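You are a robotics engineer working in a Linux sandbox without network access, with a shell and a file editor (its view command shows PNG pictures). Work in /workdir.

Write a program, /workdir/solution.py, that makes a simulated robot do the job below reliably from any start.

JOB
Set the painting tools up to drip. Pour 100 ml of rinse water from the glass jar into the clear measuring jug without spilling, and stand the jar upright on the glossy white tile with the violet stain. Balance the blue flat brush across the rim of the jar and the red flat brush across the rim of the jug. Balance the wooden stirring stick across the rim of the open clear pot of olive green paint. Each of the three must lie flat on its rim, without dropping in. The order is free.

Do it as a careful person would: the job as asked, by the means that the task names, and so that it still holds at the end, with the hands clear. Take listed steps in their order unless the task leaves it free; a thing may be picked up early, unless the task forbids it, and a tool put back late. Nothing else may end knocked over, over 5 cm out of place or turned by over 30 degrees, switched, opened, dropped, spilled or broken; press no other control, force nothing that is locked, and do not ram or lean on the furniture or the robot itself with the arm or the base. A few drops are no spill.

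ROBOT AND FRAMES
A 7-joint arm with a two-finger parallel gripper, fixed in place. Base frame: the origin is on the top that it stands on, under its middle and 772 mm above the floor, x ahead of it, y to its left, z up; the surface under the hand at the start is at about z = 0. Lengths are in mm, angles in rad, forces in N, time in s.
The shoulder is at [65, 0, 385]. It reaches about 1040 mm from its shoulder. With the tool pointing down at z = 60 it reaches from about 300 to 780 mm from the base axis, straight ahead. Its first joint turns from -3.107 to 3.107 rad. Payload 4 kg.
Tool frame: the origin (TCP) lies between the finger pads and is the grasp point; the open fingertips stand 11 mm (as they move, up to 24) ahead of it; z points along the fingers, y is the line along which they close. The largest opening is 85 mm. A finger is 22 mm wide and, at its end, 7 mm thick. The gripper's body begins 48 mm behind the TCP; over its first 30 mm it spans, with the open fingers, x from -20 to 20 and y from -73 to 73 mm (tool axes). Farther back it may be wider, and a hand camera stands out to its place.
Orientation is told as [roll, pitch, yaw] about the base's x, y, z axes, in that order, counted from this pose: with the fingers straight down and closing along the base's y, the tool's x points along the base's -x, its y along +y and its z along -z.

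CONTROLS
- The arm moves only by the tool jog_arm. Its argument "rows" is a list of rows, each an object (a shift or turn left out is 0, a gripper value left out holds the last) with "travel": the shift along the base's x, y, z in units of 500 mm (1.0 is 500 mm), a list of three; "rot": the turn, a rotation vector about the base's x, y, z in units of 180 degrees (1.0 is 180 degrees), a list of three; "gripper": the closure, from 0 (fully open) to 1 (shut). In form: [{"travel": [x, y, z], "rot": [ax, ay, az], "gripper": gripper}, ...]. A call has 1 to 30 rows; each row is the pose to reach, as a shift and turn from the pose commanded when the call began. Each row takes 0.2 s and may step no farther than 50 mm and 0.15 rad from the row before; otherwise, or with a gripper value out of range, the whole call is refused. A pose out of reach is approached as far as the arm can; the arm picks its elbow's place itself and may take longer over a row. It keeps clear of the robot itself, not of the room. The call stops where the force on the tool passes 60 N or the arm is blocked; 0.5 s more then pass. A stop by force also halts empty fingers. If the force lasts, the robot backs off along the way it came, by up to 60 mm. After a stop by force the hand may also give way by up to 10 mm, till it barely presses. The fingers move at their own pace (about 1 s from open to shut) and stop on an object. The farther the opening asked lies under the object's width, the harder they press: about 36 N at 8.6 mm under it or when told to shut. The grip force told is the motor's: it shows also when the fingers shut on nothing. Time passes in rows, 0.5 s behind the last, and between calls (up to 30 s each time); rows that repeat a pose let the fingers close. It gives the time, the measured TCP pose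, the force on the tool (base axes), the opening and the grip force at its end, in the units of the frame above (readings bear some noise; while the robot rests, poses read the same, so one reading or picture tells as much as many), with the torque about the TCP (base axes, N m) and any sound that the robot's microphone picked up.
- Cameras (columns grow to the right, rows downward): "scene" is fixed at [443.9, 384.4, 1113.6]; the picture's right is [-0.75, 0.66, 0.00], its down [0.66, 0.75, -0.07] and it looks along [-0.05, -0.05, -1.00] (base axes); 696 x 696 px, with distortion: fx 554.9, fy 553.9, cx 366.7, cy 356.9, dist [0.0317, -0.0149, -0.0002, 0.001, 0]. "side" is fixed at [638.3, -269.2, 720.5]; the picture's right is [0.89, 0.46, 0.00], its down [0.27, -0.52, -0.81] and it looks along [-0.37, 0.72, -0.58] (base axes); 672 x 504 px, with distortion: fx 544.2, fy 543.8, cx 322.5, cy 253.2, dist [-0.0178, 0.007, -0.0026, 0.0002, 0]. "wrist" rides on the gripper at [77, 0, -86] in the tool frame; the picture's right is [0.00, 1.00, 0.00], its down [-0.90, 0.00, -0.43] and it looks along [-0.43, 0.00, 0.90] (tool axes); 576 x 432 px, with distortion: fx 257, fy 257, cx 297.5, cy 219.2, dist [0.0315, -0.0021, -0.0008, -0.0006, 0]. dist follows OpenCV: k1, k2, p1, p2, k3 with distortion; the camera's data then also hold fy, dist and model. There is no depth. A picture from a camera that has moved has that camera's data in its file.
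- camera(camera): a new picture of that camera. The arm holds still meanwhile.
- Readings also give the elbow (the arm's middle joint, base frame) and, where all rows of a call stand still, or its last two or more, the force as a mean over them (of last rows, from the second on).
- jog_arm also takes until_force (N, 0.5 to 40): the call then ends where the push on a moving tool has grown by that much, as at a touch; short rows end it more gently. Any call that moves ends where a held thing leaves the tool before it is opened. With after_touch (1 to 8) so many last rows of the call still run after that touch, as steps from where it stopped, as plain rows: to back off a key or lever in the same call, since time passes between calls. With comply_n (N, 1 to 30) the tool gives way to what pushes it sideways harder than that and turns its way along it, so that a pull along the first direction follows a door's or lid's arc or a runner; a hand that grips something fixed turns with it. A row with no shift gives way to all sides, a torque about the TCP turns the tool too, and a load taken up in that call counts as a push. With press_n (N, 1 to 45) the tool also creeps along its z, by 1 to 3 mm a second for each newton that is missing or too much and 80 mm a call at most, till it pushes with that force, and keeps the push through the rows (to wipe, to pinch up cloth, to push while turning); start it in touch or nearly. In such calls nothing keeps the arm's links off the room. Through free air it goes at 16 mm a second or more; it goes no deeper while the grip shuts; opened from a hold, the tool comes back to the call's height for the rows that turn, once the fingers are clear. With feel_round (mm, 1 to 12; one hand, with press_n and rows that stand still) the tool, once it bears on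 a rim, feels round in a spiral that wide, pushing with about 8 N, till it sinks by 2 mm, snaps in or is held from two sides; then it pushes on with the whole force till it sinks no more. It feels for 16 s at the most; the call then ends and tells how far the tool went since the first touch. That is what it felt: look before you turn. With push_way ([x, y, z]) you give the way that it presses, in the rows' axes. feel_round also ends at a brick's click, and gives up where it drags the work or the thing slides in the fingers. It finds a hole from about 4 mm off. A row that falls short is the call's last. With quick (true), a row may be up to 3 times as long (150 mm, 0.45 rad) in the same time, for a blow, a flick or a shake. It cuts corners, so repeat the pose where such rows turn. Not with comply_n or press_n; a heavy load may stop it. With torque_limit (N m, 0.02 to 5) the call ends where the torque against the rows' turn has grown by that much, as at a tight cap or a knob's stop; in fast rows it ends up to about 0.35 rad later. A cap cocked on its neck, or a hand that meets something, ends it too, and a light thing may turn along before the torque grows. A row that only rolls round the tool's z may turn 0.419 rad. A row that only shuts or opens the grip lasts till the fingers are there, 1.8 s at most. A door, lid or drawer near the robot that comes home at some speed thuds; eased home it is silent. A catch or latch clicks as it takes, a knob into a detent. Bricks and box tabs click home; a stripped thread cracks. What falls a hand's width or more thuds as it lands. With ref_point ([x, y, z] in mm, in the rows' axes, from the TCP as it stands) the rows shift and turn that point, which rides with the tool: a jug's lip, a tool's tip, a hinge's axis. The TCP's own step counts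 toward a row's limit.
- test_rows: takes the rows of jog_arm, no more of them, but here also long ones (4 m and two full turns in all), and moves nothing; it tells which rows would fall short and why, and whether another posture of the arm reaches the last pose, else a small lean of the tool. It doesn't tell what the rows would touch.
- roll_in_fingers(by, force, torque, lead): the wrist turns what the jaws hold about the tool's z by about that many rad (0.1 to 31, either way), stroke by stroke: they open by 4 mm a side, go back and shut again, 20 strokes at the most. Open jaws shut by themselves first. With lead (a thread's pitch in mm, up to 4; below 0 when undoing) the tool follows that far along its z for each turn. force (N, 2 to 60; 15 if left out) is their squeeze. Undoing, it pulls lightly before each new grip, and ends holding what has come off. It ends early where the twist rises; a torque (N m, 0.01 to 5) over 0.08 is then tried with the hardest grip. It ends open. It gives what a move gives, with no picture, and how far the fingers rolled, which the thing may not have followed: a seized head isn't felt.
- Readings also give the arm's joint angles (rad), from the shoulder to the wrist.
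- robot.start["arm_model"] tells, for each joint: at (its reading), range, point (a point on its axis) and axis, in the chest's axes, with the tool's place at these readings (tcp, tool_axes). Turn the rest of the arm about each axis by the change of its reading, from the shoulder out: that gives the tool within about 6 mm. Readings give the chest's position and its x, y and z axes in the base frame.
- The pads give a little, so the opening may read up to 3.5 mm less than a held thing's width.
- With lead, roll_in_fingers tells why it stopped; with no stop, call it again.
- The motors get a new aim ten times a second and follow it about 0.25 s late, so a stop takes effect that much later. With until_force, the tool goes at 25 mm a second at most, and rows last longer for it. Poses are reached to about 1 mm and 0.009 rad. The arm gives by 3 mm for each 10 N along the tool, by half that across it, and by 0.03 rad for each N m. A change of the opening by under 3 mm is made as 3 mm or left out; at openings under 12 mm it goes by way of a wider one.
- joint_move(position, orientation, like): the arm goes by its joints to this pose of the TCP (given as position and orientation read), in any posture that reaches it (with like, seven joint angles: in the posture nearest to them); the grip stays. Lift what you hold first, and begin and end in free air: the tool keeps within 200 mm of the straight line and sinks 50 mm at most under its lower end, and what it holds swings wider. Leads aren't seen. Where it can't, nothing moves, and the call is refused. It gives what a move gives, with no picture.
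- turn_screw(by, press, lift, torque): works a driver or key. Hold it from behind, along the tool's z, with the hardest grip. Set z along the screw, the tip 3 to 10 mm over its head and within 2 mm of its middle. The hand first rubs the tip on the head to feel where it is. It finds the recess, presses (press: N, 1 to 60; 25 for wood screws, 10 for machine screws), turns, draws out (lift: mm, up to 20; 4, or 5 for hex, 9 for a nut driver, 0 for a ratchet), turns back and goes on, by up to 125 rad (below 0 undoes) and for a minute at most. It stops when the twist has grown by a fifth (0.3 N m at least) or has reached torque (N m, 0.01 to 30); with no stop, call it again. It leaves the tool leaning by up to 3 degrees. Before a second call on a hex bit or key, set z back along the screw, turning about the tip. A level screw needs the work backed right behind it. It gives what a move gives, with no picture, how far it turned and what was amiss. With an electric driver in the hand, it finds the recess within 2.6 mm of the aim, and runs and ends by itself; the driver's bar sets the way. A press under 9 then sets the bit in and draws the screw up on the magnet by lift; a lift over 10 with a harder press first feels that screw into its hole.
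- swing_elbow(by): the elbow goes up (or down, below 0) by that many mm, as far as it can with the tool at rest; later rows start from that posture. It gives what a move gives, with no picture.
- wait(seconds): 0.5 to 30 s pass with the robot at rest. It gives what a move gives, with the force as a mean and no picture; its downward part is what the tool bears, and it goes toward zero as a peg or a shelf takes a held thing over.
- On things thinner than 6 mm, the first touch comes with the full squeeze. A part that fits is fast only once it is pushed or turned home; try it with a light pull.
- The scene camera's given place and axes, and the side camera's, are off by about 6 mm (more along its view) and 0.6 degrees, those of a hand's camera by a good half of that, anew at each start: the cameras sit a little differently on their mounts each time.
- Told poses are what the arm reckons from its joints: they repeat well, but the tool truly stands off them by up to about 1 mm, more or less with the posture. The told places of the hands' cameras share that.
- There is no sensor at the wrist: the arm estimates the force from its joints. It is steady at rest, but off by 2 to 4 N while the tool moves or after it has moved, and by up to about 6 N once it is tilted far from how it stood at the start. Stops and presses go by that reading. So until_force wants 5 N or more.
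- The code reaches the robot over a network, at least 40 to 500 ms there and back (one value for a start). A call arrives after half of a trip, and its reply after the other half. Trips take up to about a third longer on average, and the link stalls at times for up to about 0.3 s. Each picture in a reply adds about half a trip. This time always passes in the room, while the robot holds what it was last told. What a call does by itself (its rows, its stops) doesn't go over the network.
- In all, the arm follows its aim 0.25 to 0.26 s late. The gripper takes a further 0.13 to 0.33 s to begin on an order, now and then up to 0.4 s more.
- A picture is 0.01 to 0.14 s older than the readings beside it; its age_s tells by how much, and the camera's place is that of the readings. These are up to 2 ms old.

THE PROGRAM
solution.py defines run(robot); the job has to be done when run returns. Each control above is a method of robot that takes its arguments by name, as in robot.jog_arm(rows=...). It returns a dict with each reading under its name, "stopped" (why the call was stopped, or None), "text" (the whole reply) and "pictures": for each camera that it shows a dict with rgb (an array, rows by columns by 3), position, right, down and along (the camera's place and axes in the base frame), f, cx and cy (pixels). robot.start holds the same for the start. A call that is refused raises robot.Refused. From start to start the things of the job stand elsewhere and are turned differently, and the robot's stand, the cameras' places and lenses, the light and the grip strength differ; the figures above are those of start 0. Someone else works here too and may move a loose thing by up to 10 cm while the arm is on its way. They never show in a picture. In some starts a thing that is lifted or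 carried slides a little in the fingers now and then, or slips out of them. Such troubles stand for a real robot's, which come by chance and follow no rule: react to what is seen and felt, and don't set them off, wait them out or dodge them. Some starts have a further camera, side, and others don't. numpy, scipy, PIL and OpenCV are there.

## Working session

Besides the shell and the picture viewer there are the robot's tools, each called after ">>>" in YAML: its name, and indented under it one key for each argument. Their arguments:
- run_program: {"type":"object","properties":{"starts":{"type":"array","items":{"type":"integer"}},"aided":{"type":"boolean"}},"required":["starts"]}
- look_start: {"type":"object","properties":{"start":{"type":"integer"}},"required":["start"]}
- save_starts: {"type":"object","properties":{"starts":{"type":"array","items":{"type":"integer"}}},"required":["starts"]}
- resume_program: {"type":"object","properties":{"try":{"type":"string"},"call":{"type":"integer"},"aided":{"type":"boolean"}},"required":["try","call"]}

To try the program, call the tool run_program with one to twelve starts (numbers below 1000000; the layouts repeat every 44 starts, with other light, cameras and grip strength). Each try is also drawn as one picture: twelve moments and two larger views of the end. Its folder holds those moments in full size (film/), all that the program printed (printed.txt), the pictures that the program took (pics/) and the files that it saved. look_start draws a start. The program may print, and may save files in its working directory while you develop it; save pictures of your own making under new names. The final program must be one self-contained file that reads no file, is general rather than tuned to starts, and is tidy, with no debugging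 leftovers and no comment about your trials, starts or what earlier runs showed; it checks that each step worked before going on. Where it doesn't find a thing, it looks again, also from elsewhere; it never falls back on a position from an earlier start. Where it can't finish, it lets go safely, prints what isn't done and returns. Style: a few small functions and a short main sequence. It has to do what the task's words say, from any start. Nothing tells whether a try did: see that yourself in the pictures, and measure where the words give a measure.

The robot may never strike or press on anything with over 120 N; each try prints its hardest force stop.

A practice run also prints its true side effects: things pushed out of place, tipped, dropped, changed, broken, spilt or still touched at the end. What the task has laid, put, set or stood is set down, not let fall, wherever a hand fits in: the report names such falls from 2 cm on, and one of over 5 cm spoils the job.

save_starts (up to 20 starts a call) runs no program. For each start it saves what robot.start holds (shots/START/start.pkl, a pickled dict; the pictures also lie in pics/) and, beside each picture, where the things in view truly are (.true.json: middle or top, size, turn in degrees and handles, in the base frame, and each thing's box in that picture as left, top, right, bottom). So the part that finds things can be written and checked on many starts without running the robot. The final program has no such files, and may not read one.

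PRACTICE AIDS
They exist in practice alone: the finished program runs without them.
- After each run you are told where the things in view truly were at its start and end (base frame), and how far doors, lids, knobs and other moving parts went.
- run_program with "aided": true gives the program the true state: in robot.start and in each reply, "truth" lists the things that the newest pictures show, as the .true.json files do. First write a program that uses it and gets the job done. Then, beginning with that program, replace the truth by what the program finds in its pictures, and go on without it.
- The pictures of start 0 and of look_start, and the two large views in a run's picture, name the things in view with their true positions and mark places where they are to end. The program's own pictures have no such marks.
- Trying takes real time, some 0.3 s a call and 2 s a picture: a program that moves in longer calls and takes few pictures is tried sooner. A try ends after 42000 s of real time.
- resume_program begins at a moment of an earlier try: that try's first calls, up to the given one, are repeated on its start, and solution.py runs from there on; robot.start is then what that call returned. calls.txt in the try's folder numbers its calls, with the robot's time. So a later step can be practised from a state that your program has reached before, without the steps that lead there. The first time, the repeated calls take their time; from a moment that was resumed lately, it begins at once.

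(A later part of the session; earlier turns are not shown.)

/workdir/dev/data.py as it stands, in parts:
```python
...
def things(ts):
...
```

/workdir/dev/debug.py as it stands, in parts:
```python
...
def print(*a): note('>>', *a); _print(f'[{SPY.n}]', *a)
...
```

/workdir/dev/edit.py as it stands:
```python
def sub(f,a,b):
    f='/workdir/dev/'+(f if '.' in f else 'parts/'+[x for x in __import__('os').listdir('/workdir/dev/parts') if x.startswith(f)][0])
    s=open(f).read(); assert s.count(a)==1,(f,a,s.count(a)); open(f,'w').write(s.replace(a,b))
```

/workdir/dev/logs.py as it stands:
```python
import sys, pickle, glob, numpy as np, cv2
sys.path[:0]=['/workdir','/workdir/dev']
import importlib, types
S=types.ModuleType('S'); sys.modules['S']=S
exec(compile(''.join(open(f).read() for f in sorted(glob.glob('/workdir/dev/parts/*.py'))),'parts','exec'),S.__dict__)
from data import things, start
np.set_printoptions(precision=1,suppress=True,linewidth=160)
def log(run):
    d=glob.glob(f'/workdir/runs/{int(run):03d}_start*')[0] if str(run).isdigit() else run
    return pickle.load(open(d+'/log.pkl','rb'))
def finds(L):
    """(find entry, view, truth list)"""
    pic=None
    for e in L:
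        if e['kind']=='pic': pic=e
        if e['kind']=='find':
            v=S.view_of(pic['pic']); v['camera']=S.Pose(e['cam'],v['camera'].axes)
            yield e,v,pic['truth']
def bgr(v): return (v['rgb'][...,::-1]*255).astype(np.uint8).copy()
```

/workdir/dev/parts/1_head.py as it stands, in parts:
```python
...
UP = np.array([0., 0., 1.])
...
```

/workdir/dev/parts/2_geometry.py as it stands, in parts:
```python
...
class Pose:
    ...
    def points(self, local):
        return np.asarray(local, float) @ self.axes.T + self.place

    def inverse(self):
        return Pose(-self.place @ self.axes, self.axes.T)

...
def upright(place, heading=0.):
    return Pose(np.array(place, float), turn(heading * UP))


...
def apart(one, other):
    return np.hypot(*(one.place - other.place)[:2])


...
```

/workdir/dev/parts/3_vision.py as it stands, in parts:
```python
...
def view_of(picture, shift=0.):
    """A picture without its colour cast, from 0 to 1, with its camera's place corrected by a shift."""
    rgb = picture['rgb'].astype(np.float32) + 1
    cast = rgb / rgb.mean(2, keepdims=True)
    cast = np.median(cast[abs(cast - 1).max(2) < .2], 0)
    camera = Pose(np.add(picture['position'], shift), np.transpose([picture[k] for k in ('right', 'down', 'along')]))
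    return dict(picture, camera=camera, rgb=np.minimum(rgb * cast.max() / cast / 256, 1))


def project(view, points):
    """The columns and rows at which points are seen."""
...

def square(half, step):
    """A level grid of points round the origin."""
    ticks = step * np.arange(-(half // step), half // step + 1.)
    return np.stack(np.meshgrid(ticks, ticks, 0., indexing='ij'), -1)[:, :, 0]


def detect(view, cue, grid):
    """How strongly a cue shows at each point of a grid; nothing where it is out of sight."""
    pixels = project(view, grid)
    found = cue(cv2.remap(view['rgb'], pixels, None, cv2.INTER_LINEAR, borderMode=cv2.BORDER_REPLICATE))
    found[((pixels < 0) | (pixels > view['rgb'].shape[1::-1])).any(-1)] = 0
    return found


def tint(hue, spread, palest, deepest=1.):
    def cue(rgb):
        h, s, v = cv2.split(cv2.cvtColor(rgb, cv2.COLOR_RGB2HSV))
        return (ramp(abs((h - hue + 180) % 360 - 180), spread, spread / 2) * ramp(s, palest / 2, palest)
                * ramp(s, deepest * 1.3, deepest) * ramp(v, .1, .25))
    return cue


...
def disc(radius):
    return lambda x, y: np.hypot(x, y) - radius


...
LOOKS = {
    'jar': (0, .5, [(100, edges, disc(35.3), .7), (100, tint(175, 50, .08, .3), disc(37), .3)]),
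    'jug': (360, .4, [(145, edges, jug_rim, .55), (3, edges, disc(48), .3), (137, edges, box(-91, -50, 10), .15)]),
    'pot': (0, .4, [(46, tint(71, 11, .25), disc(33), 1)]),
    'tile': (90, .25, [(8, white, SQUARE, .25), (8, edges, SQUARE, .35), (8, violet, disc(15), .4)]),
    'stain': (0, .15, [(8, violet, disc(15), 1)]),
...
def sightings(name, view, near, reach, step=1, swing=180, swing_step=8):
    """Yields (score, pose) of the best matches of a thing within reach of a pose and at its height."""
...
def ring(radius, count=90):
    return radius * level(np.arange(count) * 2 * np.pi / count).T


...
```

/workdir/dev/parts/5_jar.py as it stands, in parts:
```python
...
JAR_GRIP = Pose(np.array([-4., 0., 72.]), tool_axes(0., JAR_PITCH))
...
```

View /workdir/view/m.png

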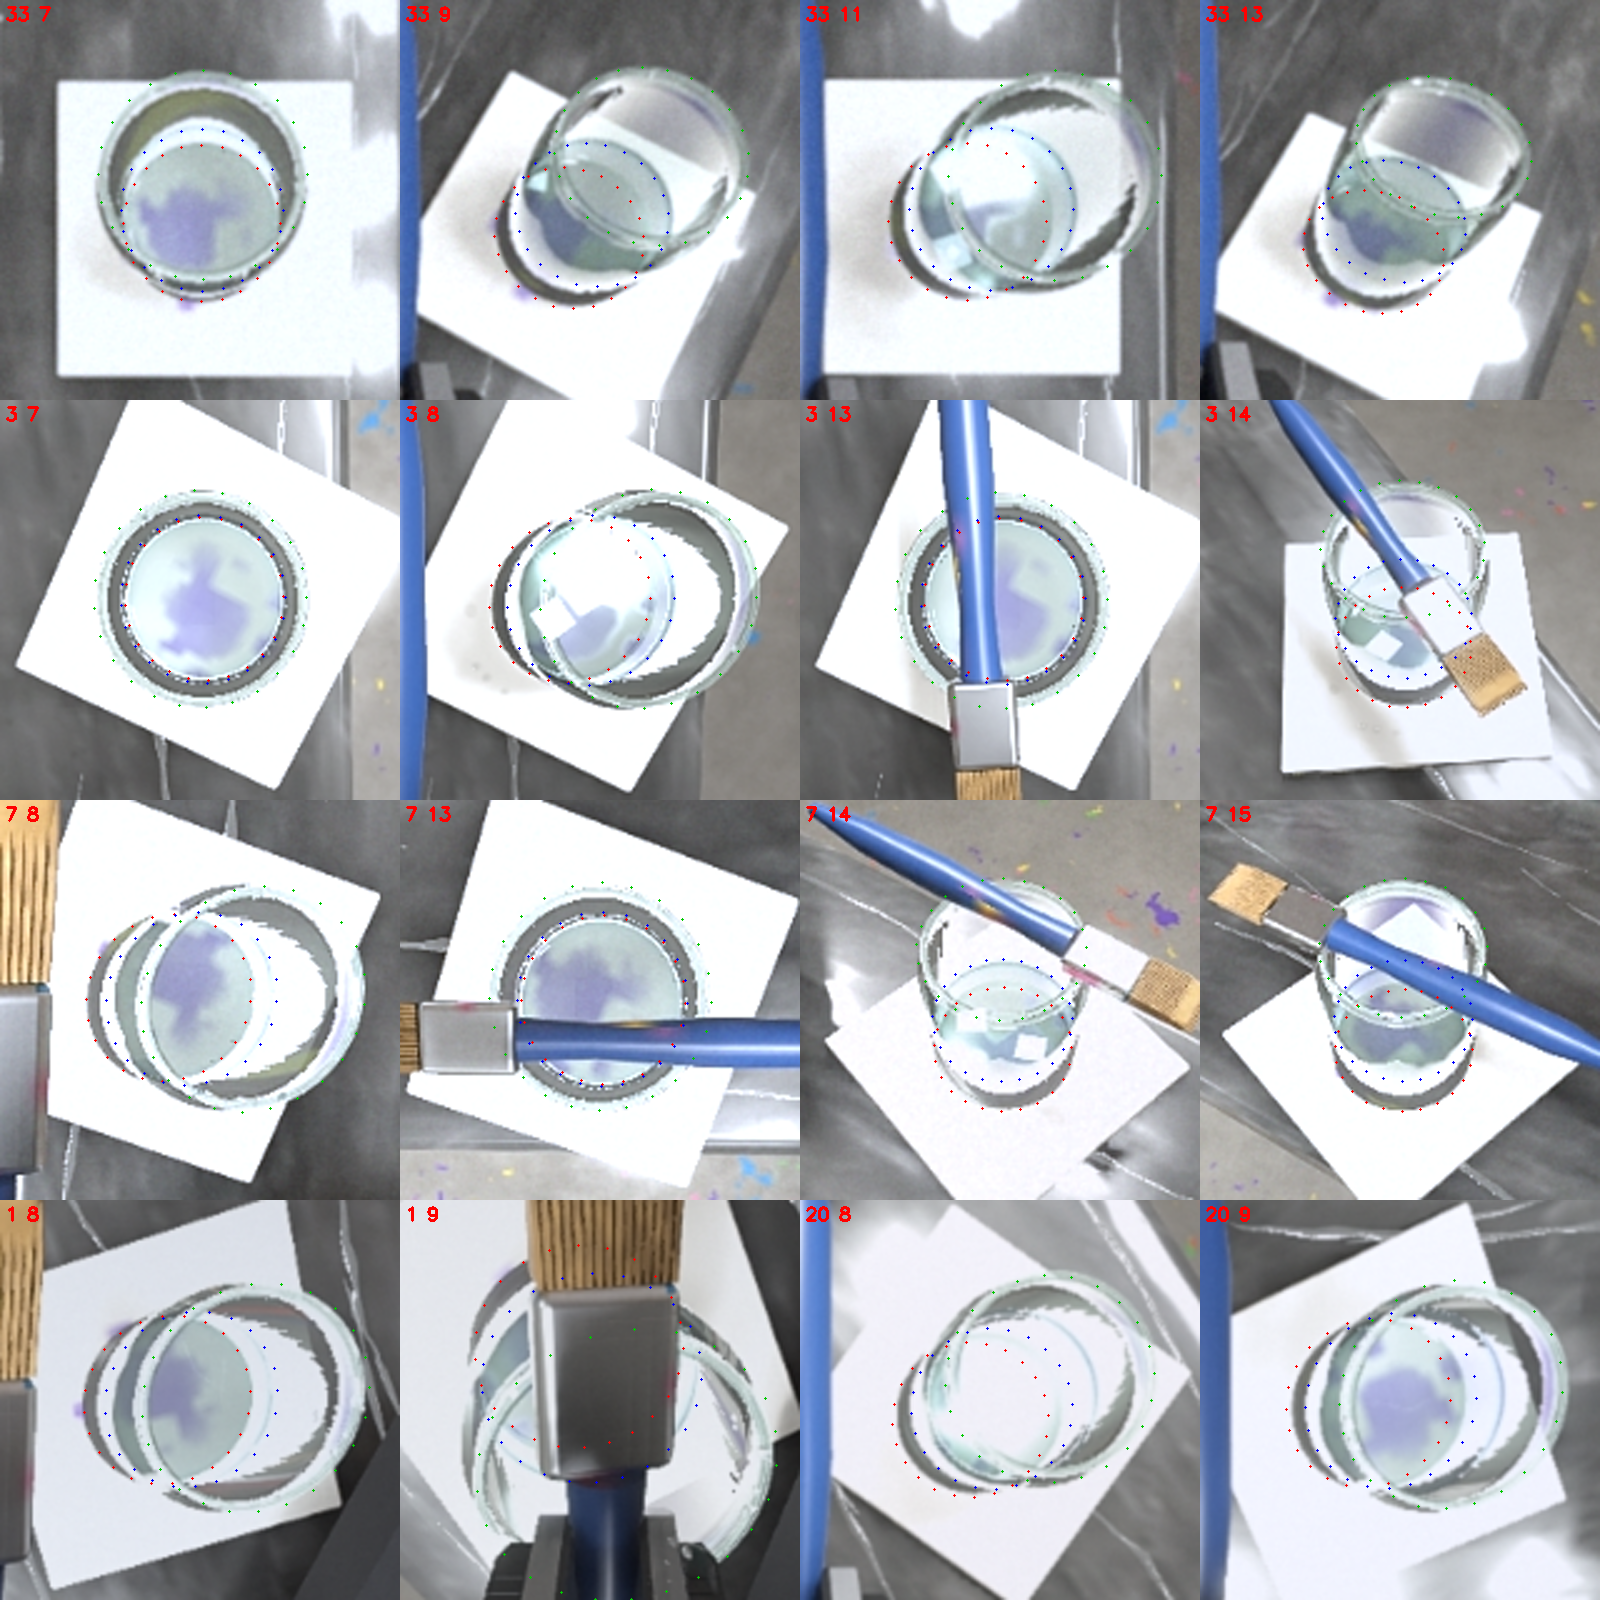

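```bash
cd /workdir/dev; cat t_find.py; cat > fdata.py <<'E'
"""all logged finds with truth, as a compact list"""
from logs import *
from scipy.spatial.transform import Rotation
NAMES={'rinse jar':'jar','measuring jug':'jug','mixing tile':'tile','stirring stick':'stick','pot of olive paint':'pot'}
def cases(prefix,names):
    for d in sorted(glob.glob(f'/workdir/runs/{prefix}_start*')):
        try: L=log(d)
        except Exception: continue
        pic=last=None; known={}; seen=set()
        for e in L:
            if 'r' in e: last=e['r']
            for t in (e.get('truth') or (e.get('r') or {}).get('truth') or []):
                if t['name'] in NAMES: known[NAMES[t['name']]]=t
            if e['kind']=='pic': pic=e
            if e['kind']=='find' and e['name'] in names and e['name'] in known:
                key=(e['name'],tuple((e['cam']/6).round()),tuple((np.array(pic['pic']['along'])*10).round()))
                if key in seen: continue
                seen.add(key)
                v=S.view_of(pic['pic']); v['camera']=S.Pose(e['cam'],v['camera'].axes)
                t=known[e['name']]; c,y=things([t])[e['name']]
                z=t['centre'][2]-t['size'][2]/2 if 'size' in t else 0
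                tool=S.Pose(np.array(last['position'],float),Rotation.from_euler('xyz',last['orientation']).as_matrix()*S.FINGERS_DOWN)
                g=last['finger_gap']; held='jar' if 73<g<83 else 'rod' if 8<g<22 else None
                yield dict(run=d[14:],n=pic['n'],name=e['name'],view=v,near=S.upright(*e['near']),reach=e['reach'],share=e['share'],true=S.upright([*c,z],y),tool=tool,held=held)
E
cat > t_jar.py <<'E'
from fdata import *
from S import *
import collections
V={'old':LOOKS['jar'][2],
 'rim':[(100, edges, disc(35.3), 1)],
 'rim+foot':[(100, edges, disc(35.3), .7),(3, edges, disc(38), .3)],
 'rim+foot+sh':[(100, edges, disc(35.3), .6),(3, edges, disc(38), .25),(40,tint(175, 50, .08, .3), disc(37),.15)],
}
R=collections.defaultdict(list)
for c in cases('013',['jar']):
    if apart(c['near'],c['true'])>25 or abs(c['near'].place[2]-c['true'].place[2])>5: continue
    kind=('tile' if c['true'].place[2]>4 else 'table',c['held'],c['share'])
    out=''
    for k,parts in V.items():
        LOOKS['jar']=(0,.5,parts)
        it=sightings('jar',c['view'],c['near'],130); M=[next(it) for _ in range(3)]
        s,p=next(sightings('jar',c['view'],Pose(c['true'].place*[1,1,0]+c['near'].place*UP,np.eye(3)),14))
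        false=max(m[0] for m in M if apart(m[1],c['true'])>20)
        R[kind,k].append((s,apart(p,c['true']),false))
for (kind,k),r in sorted(R.items(),key=str):
    r=np.array(r); print(kind,k,len(r),'score min %.2f med %.2f  err med %.1f max %.1f  false max %.2f  margin min %.2f'%(r[:,0].min(),np.median(r[:,0]),np.median(r[:,1]),r[:,1].max(),r[:,2].max(),(r[:,0]-r[:,2]).min()))
E
python t_jar.py
```

```text
# replays the logged finds with the present templates and compares with the truth
import sys,time; sys.path.insert(0,'/workdir/dev')
from logs import *
names=sys.argv[1].split(',')
def truth_of(name,t,near):
    key={'jar':'rinse jar','jug':'measuring jug','pot':'pot of olive paint','tile':'mixing tile','stick':'stirring stick'}.get(name,'flat brush')
    c=[x for x in t if x['name']==key]
    if not c: return None
    x=min(c,key=lambda x:np.hypot(*(np.array(x['centre'][:2])-near[:2])))
    p=np.array(x['centre'][:2],float); y=np.radians(x.get('yaw',0))
    if name=='jug': p=p-14*np.array([np.cos(y),np.sin(y)]); y+=np.pi
    return p,y
for pat in sys.argv[2:]:
  for d in sorted(glob.glob(f'/workdir/runs/{pat}*/log.pkl')):
    out=[]
    for e,v,t in finds(log(d[:-8])):
        if e['name'] not in names: continue
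        near=S.upright(*e['near']); g=S.sightings(e['name'],v,near,e['reach']); s1,p=next(g); s2=next(g)[0]
        sc,p=next(S.sightings(e['name'],v,p,12,swing=6,swing_step=1)); tr=truth_of(e['name'],t,p.place); per=S.LOOKS[e['name']][0]
        err='?' if tr is None else f"{np.hypot(*(p.place[:2]-tr[0])):.0f}"+(f"/{(np.degrees(p.heading-tr[1])+per/2)%per-per/2:.0f}" if per else '')
        out.append(f"{e['name'] if len(names)>1 else ''}{'*' if e.get('share',1)<1 else ''}{sc:.2f}({max(s2,0):.2f}) {err}")
    print(d.split('/')[-2],' | '.join(out))
('table', 'rod', 0.5) old 2 score min 0.28 med 0.28  err med 1.5 max 2.0  false max 0.24  margin min 0.04
('table', 'rod', 0.5) rim 2 score min 0.30 med 0.31  err med 1.2 max 1.4  false max 0.34  margin min -0.04
('table', 'rod', 0.5) rim+foot 2 score min 0.24 med 0.24  err med 1.2 max 1.4  false max 0.23  margin min 0.01
('table', 'rod', 0.5) rim+foot+sh 2 score min 0.25 med 0.25  err med 1.2 max 1.4  false max 0.20  margin min 0.06
('table', 'rod', 1.0) old 2 score min 0.61 med 0.63  err med 2.2 max 2.2  false max 0.27  margin min 0.37
('table', 'rod', 1.0) rim 2 score min 0.74 med 0.75  err med 2.2 max 2.2  false max 0.39  margin min 0.36
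('table', 'rod', 1.0) rim+foot 2 score min 0.64 med 0.65  err med 1.7 max 2.0  false max 0.28  margin min 0.36
('table', 'rod', 1.0) rim+foot+sh 2 score min 0.64 med 0.65  err med 1.2 max 1.4  false max 0.24  margin min 0.42
('table', None, 0.5) old 8 score min 0.74 med 0.76  err med 2.2 max 4.5  false max 0.38  margin min 0.40
('table', None, 0.5) rim 8 score min 0.79 med 0.82  err med 4.1 max 5.0  false max 0.54  margin min 0.31
('table', None, 0.5) rim+foot 8 score min 0.62 med 0.67  err med 2.2 max 4.5  false max 0.40  margin min 0.29
('table', None, 0.5) rim+foot+sh 8 score min 0.58 med 0.66  err med 1.8 max 4.5  false max 0.34  margin min 0.33
('table', None, 0.6) old 4 score min 0.53 med 0.55  err med 1.4 max 2.2  false max 0.50  margin min 0.03
('table', None, 0.6) rim 4 score min 0.59 med 0.60  err med 1.4 max 2.2  false max 0.47  margin min 0.12
('table', None, 0.6) rim+foot 4 score min 0.53 med 0.54  err med 1.4 max 2.2  false max 0.36  margin min 0.19
('table', None, 0.6) rim+foot+sh 4 score min 0.52 med 0.54  err med 1.2 max 1.4  false max 0.31  margin min 0.24
('table', None, 1.0) old 35 score min 0.76 med 0.82  err med 2.8 max 7.1  false max 0.39  margin min 0.42
('table', None, 1.0) rim 35 score min 0.80 med 0.85  err med 2.2 max 7.1  false max 0.56  margin min 0.28
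('table', None, 1.0) rim+foot 35 score min 0.65 med 0.79  err med 3.0 max 7.1  false max 0.49  margin min 0.16
('table', None, 1.0) rim+foot+sh 35 score min 0.64 med 0.74  err med 3.0 max 7.1  false max 0.42  margin min 0.23
('tile', 'rod', 0.5) old 10 score min 0.12 med 0.20  err med 4.0 max 11.4  false max 0.28  margin min -0.14
('tile', 'rod', 0.5) rim 10 score min 0.12 med 0.26  err med 4.0 max 11.4  false max 0.39  margin min -0.23
('tile', 'rod', 0.5) rim+foot 10 score min 0.09 med 0.18  err med 4.3 max 11.4  false max 0.28  margin min -0.19
('tile', 'rod', 0.5) rim+foot+sh 10 score min 0.09 med 0.17  err med 3.8 max 6.3  false max 0.25  margin min -0.16
('tile', 'rod', 1.0) old 17 score min 0.46 med 0.52  err med 8.2 max 13.3  false max 0.23  margin min 0.22
('tile', 'rod', 1.0) rim 17 score min 0.60 med 0.66  err med 5.0 max 10.8  false max 0.34  margin min 0.27
('tile', 'rod', 1.0) rim+foot 17 score min 0.51 med 0.58  err med 1.0 max 3.6  false max 0.26  margin min 0.26
('tile', 'rod', 1.0) rim+foot+sh 17 score min 0.46 med 0.55  err med 1.0 max 2.2  false max 0.23  margin min 0.25
('tile', None, 0.6) old 5 score min 0.43 med 0.48  err med 3.0 max 4.5  false max 0.24  margin min 0.20
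('tile', None, 0.6) rim 5 score min 0.49 med 0.56  err med 3.0 max 5.0  false max 0.34  margin min 0.18
('tile', None, 0.6) rim+foot 5 score min 0.41 med 0.46  err med 2.2 max 4.1  false max 0.27  margin min 0.17
('tile', None, 0.6) rim+foot+sh 5 score min 0.39 med 0.43  err med 3.2 max 4.1  false max 0.22  margin min 0.18
('tile', None, 1.0) old 19 score min 0.23 med 0.37  err med 1.4 max 14.3  false max 0.47  margin min -0.24
('tile', None, 1.0) rim 19 score min 0.29 med 0.45  err med 1.4 max 5.0  false max 0.47  margin min -0.18
('tile', None, 1.0) rim+foot 19 score min 0.34 med 0.42  err med 2.0 max 4.2  false max 0.34  margin min -0.00
('tile', None, 1.0) rim+foot+sh 19 score min 0.33 med 0.42  err med 2.0 max 4.5  false max 0.30  margin min 0.04
```

```bash
cd /workdir/dev; python - <<'E'
from edit import sub
sub('3',"""    return dict(picture, camera=camera, rgb=np.minimum(rgb * cast.max() / cast / 256, 1))
""","""    return dict(picture, camera=camera, rgb=np.minimum(rgb * cast.max() / cast / 256, 1), hidden=np.zeros(rgb.shape[:2]))
""")
sub('3',"""def square(half, step):""","""def silhouette(view, outline):
    \"\"\"The pixels that lie within an outline.\"\"\"
    return cv2.fillPoly(np.zeros(view['rgb'].shape[:2]), [np.int32(project(view, outline))], 1)


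def square(half, step):""")
sub('3',"""    found[((pixels < 0) | (pixels > view['rgb'].shape[1::-1])).any(-1)] = 0
""","""    found[cv2.remap(view['hidden'], pixels, None, cv2.INTER_NEAREST, borderValue=1) > 0] = 0
""")
sub('3',"""[(100, edges, disc(35.3), .7), (100, tint(175, 50, .08, .3), disc(37), .3)]""",
"""[(100, edges, disc(35.3), .6), (3, edges, disc(38), .25), (40, tint(175, 50, .08, .3), disc(37), .15)]""")
E
cat > t_jug.py <<'E'
from fdata import *
from S import *
import collections
R=collections.defaultdict(list)
for c in cases('013',['jug','tile']):
    if apart(c['near'],c['true'])>25: continue
    n=c['name']; kind=(n,c['held'],c['share']); v=c['view']
    for k in ('plain','mask'):
        if k=='mask':
            if c['held']!='jar': continue
            v['hidden']=silhouette(v,(c['tool']@JAR_GRIP.inverse()).points(ring(42)+100*UP))
        it=sightings(n,v,c['near'],130); M=[next(it) for _ in range(3)]
        s,p=next(sightings(n,v,Pose(c['true'].place*[1,1,0],c['true'].axes),14))
        false=max(m[0] for m in M if apart(m[1],c['true'])>20)
        R[kind,k].append((s,apart(p,c['true']),false,abs((np.degrees(p.heading-c['true'].heading)+180)%360-180)))
for (kind,k),r in sorted(R.items(),key=str):
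    r=np.array(r); print(kind,k,len(r),'score min %.2f med %.2f  err med %.1f max %.1f  false max %.2f  margin min %.2f; heading wrong %d'%(r[:,0].min(),np.median(r[:,0]),np.median(r[:,1]),r[:,1].max(),r[:,2].max(),(r[:,0]-r[:,2]).min(),(r[:,3]>15).sum()))
    if k=='mask': print(np.round(r[:,[0,2]].T*100).astype(int))
E
python t_jug.py
```

```text
('jug', 'jar', 0.5) mask 29 score min 0.22 med 0.37  err med 2.0 max 3.2  false max 0.23  margin min 0.05; heading wrong 3
[[38 40 36 36 33 38 37 39 37 44 41 22 33 35 34 34 37 36 44 44 44 44 41 40 37 42 36 37 37]
 [14 15 17 13 17 18 17 18 17 20 21 17 17 17 21 21 18 18 21 21 21 22 21 23 15 14 17 14 14]]
('jug', 'jar', 0.5) plain 29 score min 0.23 med 0.33  err med 2.0 max 3.2  false max 0.38  margin min -0.12; heading wrong 4
('jug', 'jar', 1.0) mask 40 score min 0.12 med 0.34  err med 1.4 max 3.2  false max 0.28  margin min -0.16; heading wrong 0
[[42 37 36 44 39 32 36 32 34 32 41 41 33 38 39 30 27 38 38 27 29 30 28 28 29 28 35 28 33 20 12 27 39 17 20 40 38 38 46 47]
 [21 19 17 24 19 19 16 18 15 15 19 19 23 16 19 20 16 17 17 17 12 17 19 16 19 19 18 20 22 24 28 19 20 28 27 17 17 18 17 17]]
('jug', 'jar', 1.0) plain 40 score min 0.19 med 0.40  err med 1.4 max 3.2  false max 0.34  margin min -0.10; heading wrong 4
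('jug', 'rod', 0.5) plain 6 score min 0.30 med 0.37  err med 1.2 max 1.4  false max 0.25  margin min 0.12; heading wrong 1
('jug', 'rod', 1.0) plain 6 score min 0.45 med 0.50  err med 1.4 max 2.2  false max 0.25  margin min 0.24; heading wrong 0
('jug', None, 0.6) plain 8 score min 0.40 med 0.43  err med 1.7 max 2.2  false max 0.26  margin min 0.14; heading wrong 0
('jug', None, 1.0) plain 8 score min 0.55 med 0.62  err med 1.2 max 2.2  false max 0.27  margin min 0.34; heading wrong 0
('tile', 'jar', 0.5) mask 7 score min 0.03 med 0.06  err med 10.6 max 14.9  false max 0.09  margin min -0.03; heading wrong 2
[[4 6 7 7 6 6 3]
 [7 9 6 5 4 5 6]]
('tile', 'jar', 0.5) plain 7 score min 0.15 med 0.16  err med 6.4 max 14.9  false max 0.21  margin min -0.05; heading wrong 0
('tile', 'jar', 1.0) mask 12 score min 0.32 med 0.51  err med 1.2 max 3.2  false max 0.12  margin min 0.20; heading wrong 0
[[53 51 55 51 35 54 45 46 61 63 33 32]
 [ 9 12 11 11 12 12 10 10 11 11 11 12]]
('tile', 'jar', 1.0) plain 12 score min 0.37 med 0.57  err med 1.7 max 3.0  false max 0.13  margin min 0.25; heading wrong 0
('tile', None, 1.0) plain 16 score min 0.00 med 0.37  err med 1.4 max 19.8  false max 0.19  margin min 0.00; heading wrong 2
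```

```bash
cd /workdir/dev; cat > events.py <<'E'
from logs import *
for d in sorted(sum((glob.glob(f'/workdir/runs/{p}*_start*') for p in sys.argv[1:]),[])):
    try: L=log(d)
    except Exception: continue
    known={}; last=None; out=[]; hist=[]
    for e in L:
        if 'r' in e: last=e['r']; hist.append((e['n'],np.array(last['position']),last['finger_gap']))
        T=e.get('truth') or (e.get('r') or {}).get('truth') or []
        for t in T:
            if t['name'] in('flat brush',):
                c=np.array(t['centre'],float); ks=[k for k in known if k.startswith('brush')]
                if len(ks)<2 and all(np.linalg.norm(known[k][0]-c)>5 for k in ks): k=f'brush{len(ks)}'
                else: k=min(ks,key=lambda k:np.linalg.norm(known[k][0]-c))
            else: k=t['name']; c=np.array(t['centre'],float)
            if k in known and abs(c[2]-known[k][0][2])<2 and 15<np.linalg.norm(c-known[k][0])<130 and c[2]<80:
                out.append(f"{k} {np.linalg.norm(c-known[k][0]):.0f} [{known[k][1]}-{e.get('n')}]")
            known[k]=(c,e.get('n'))
    print(d[14:],out)
E
python events.py 00 01
```

```text
Traceback (most recent call last):
  File "/workdir/dev/events.py", line 8, in <module>
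    T=e.get('truth') or (e.get('r') or {}).get('truth') or []
      ^^^^^
AttributeError: 'tuple' object has no attribute 'get'
```

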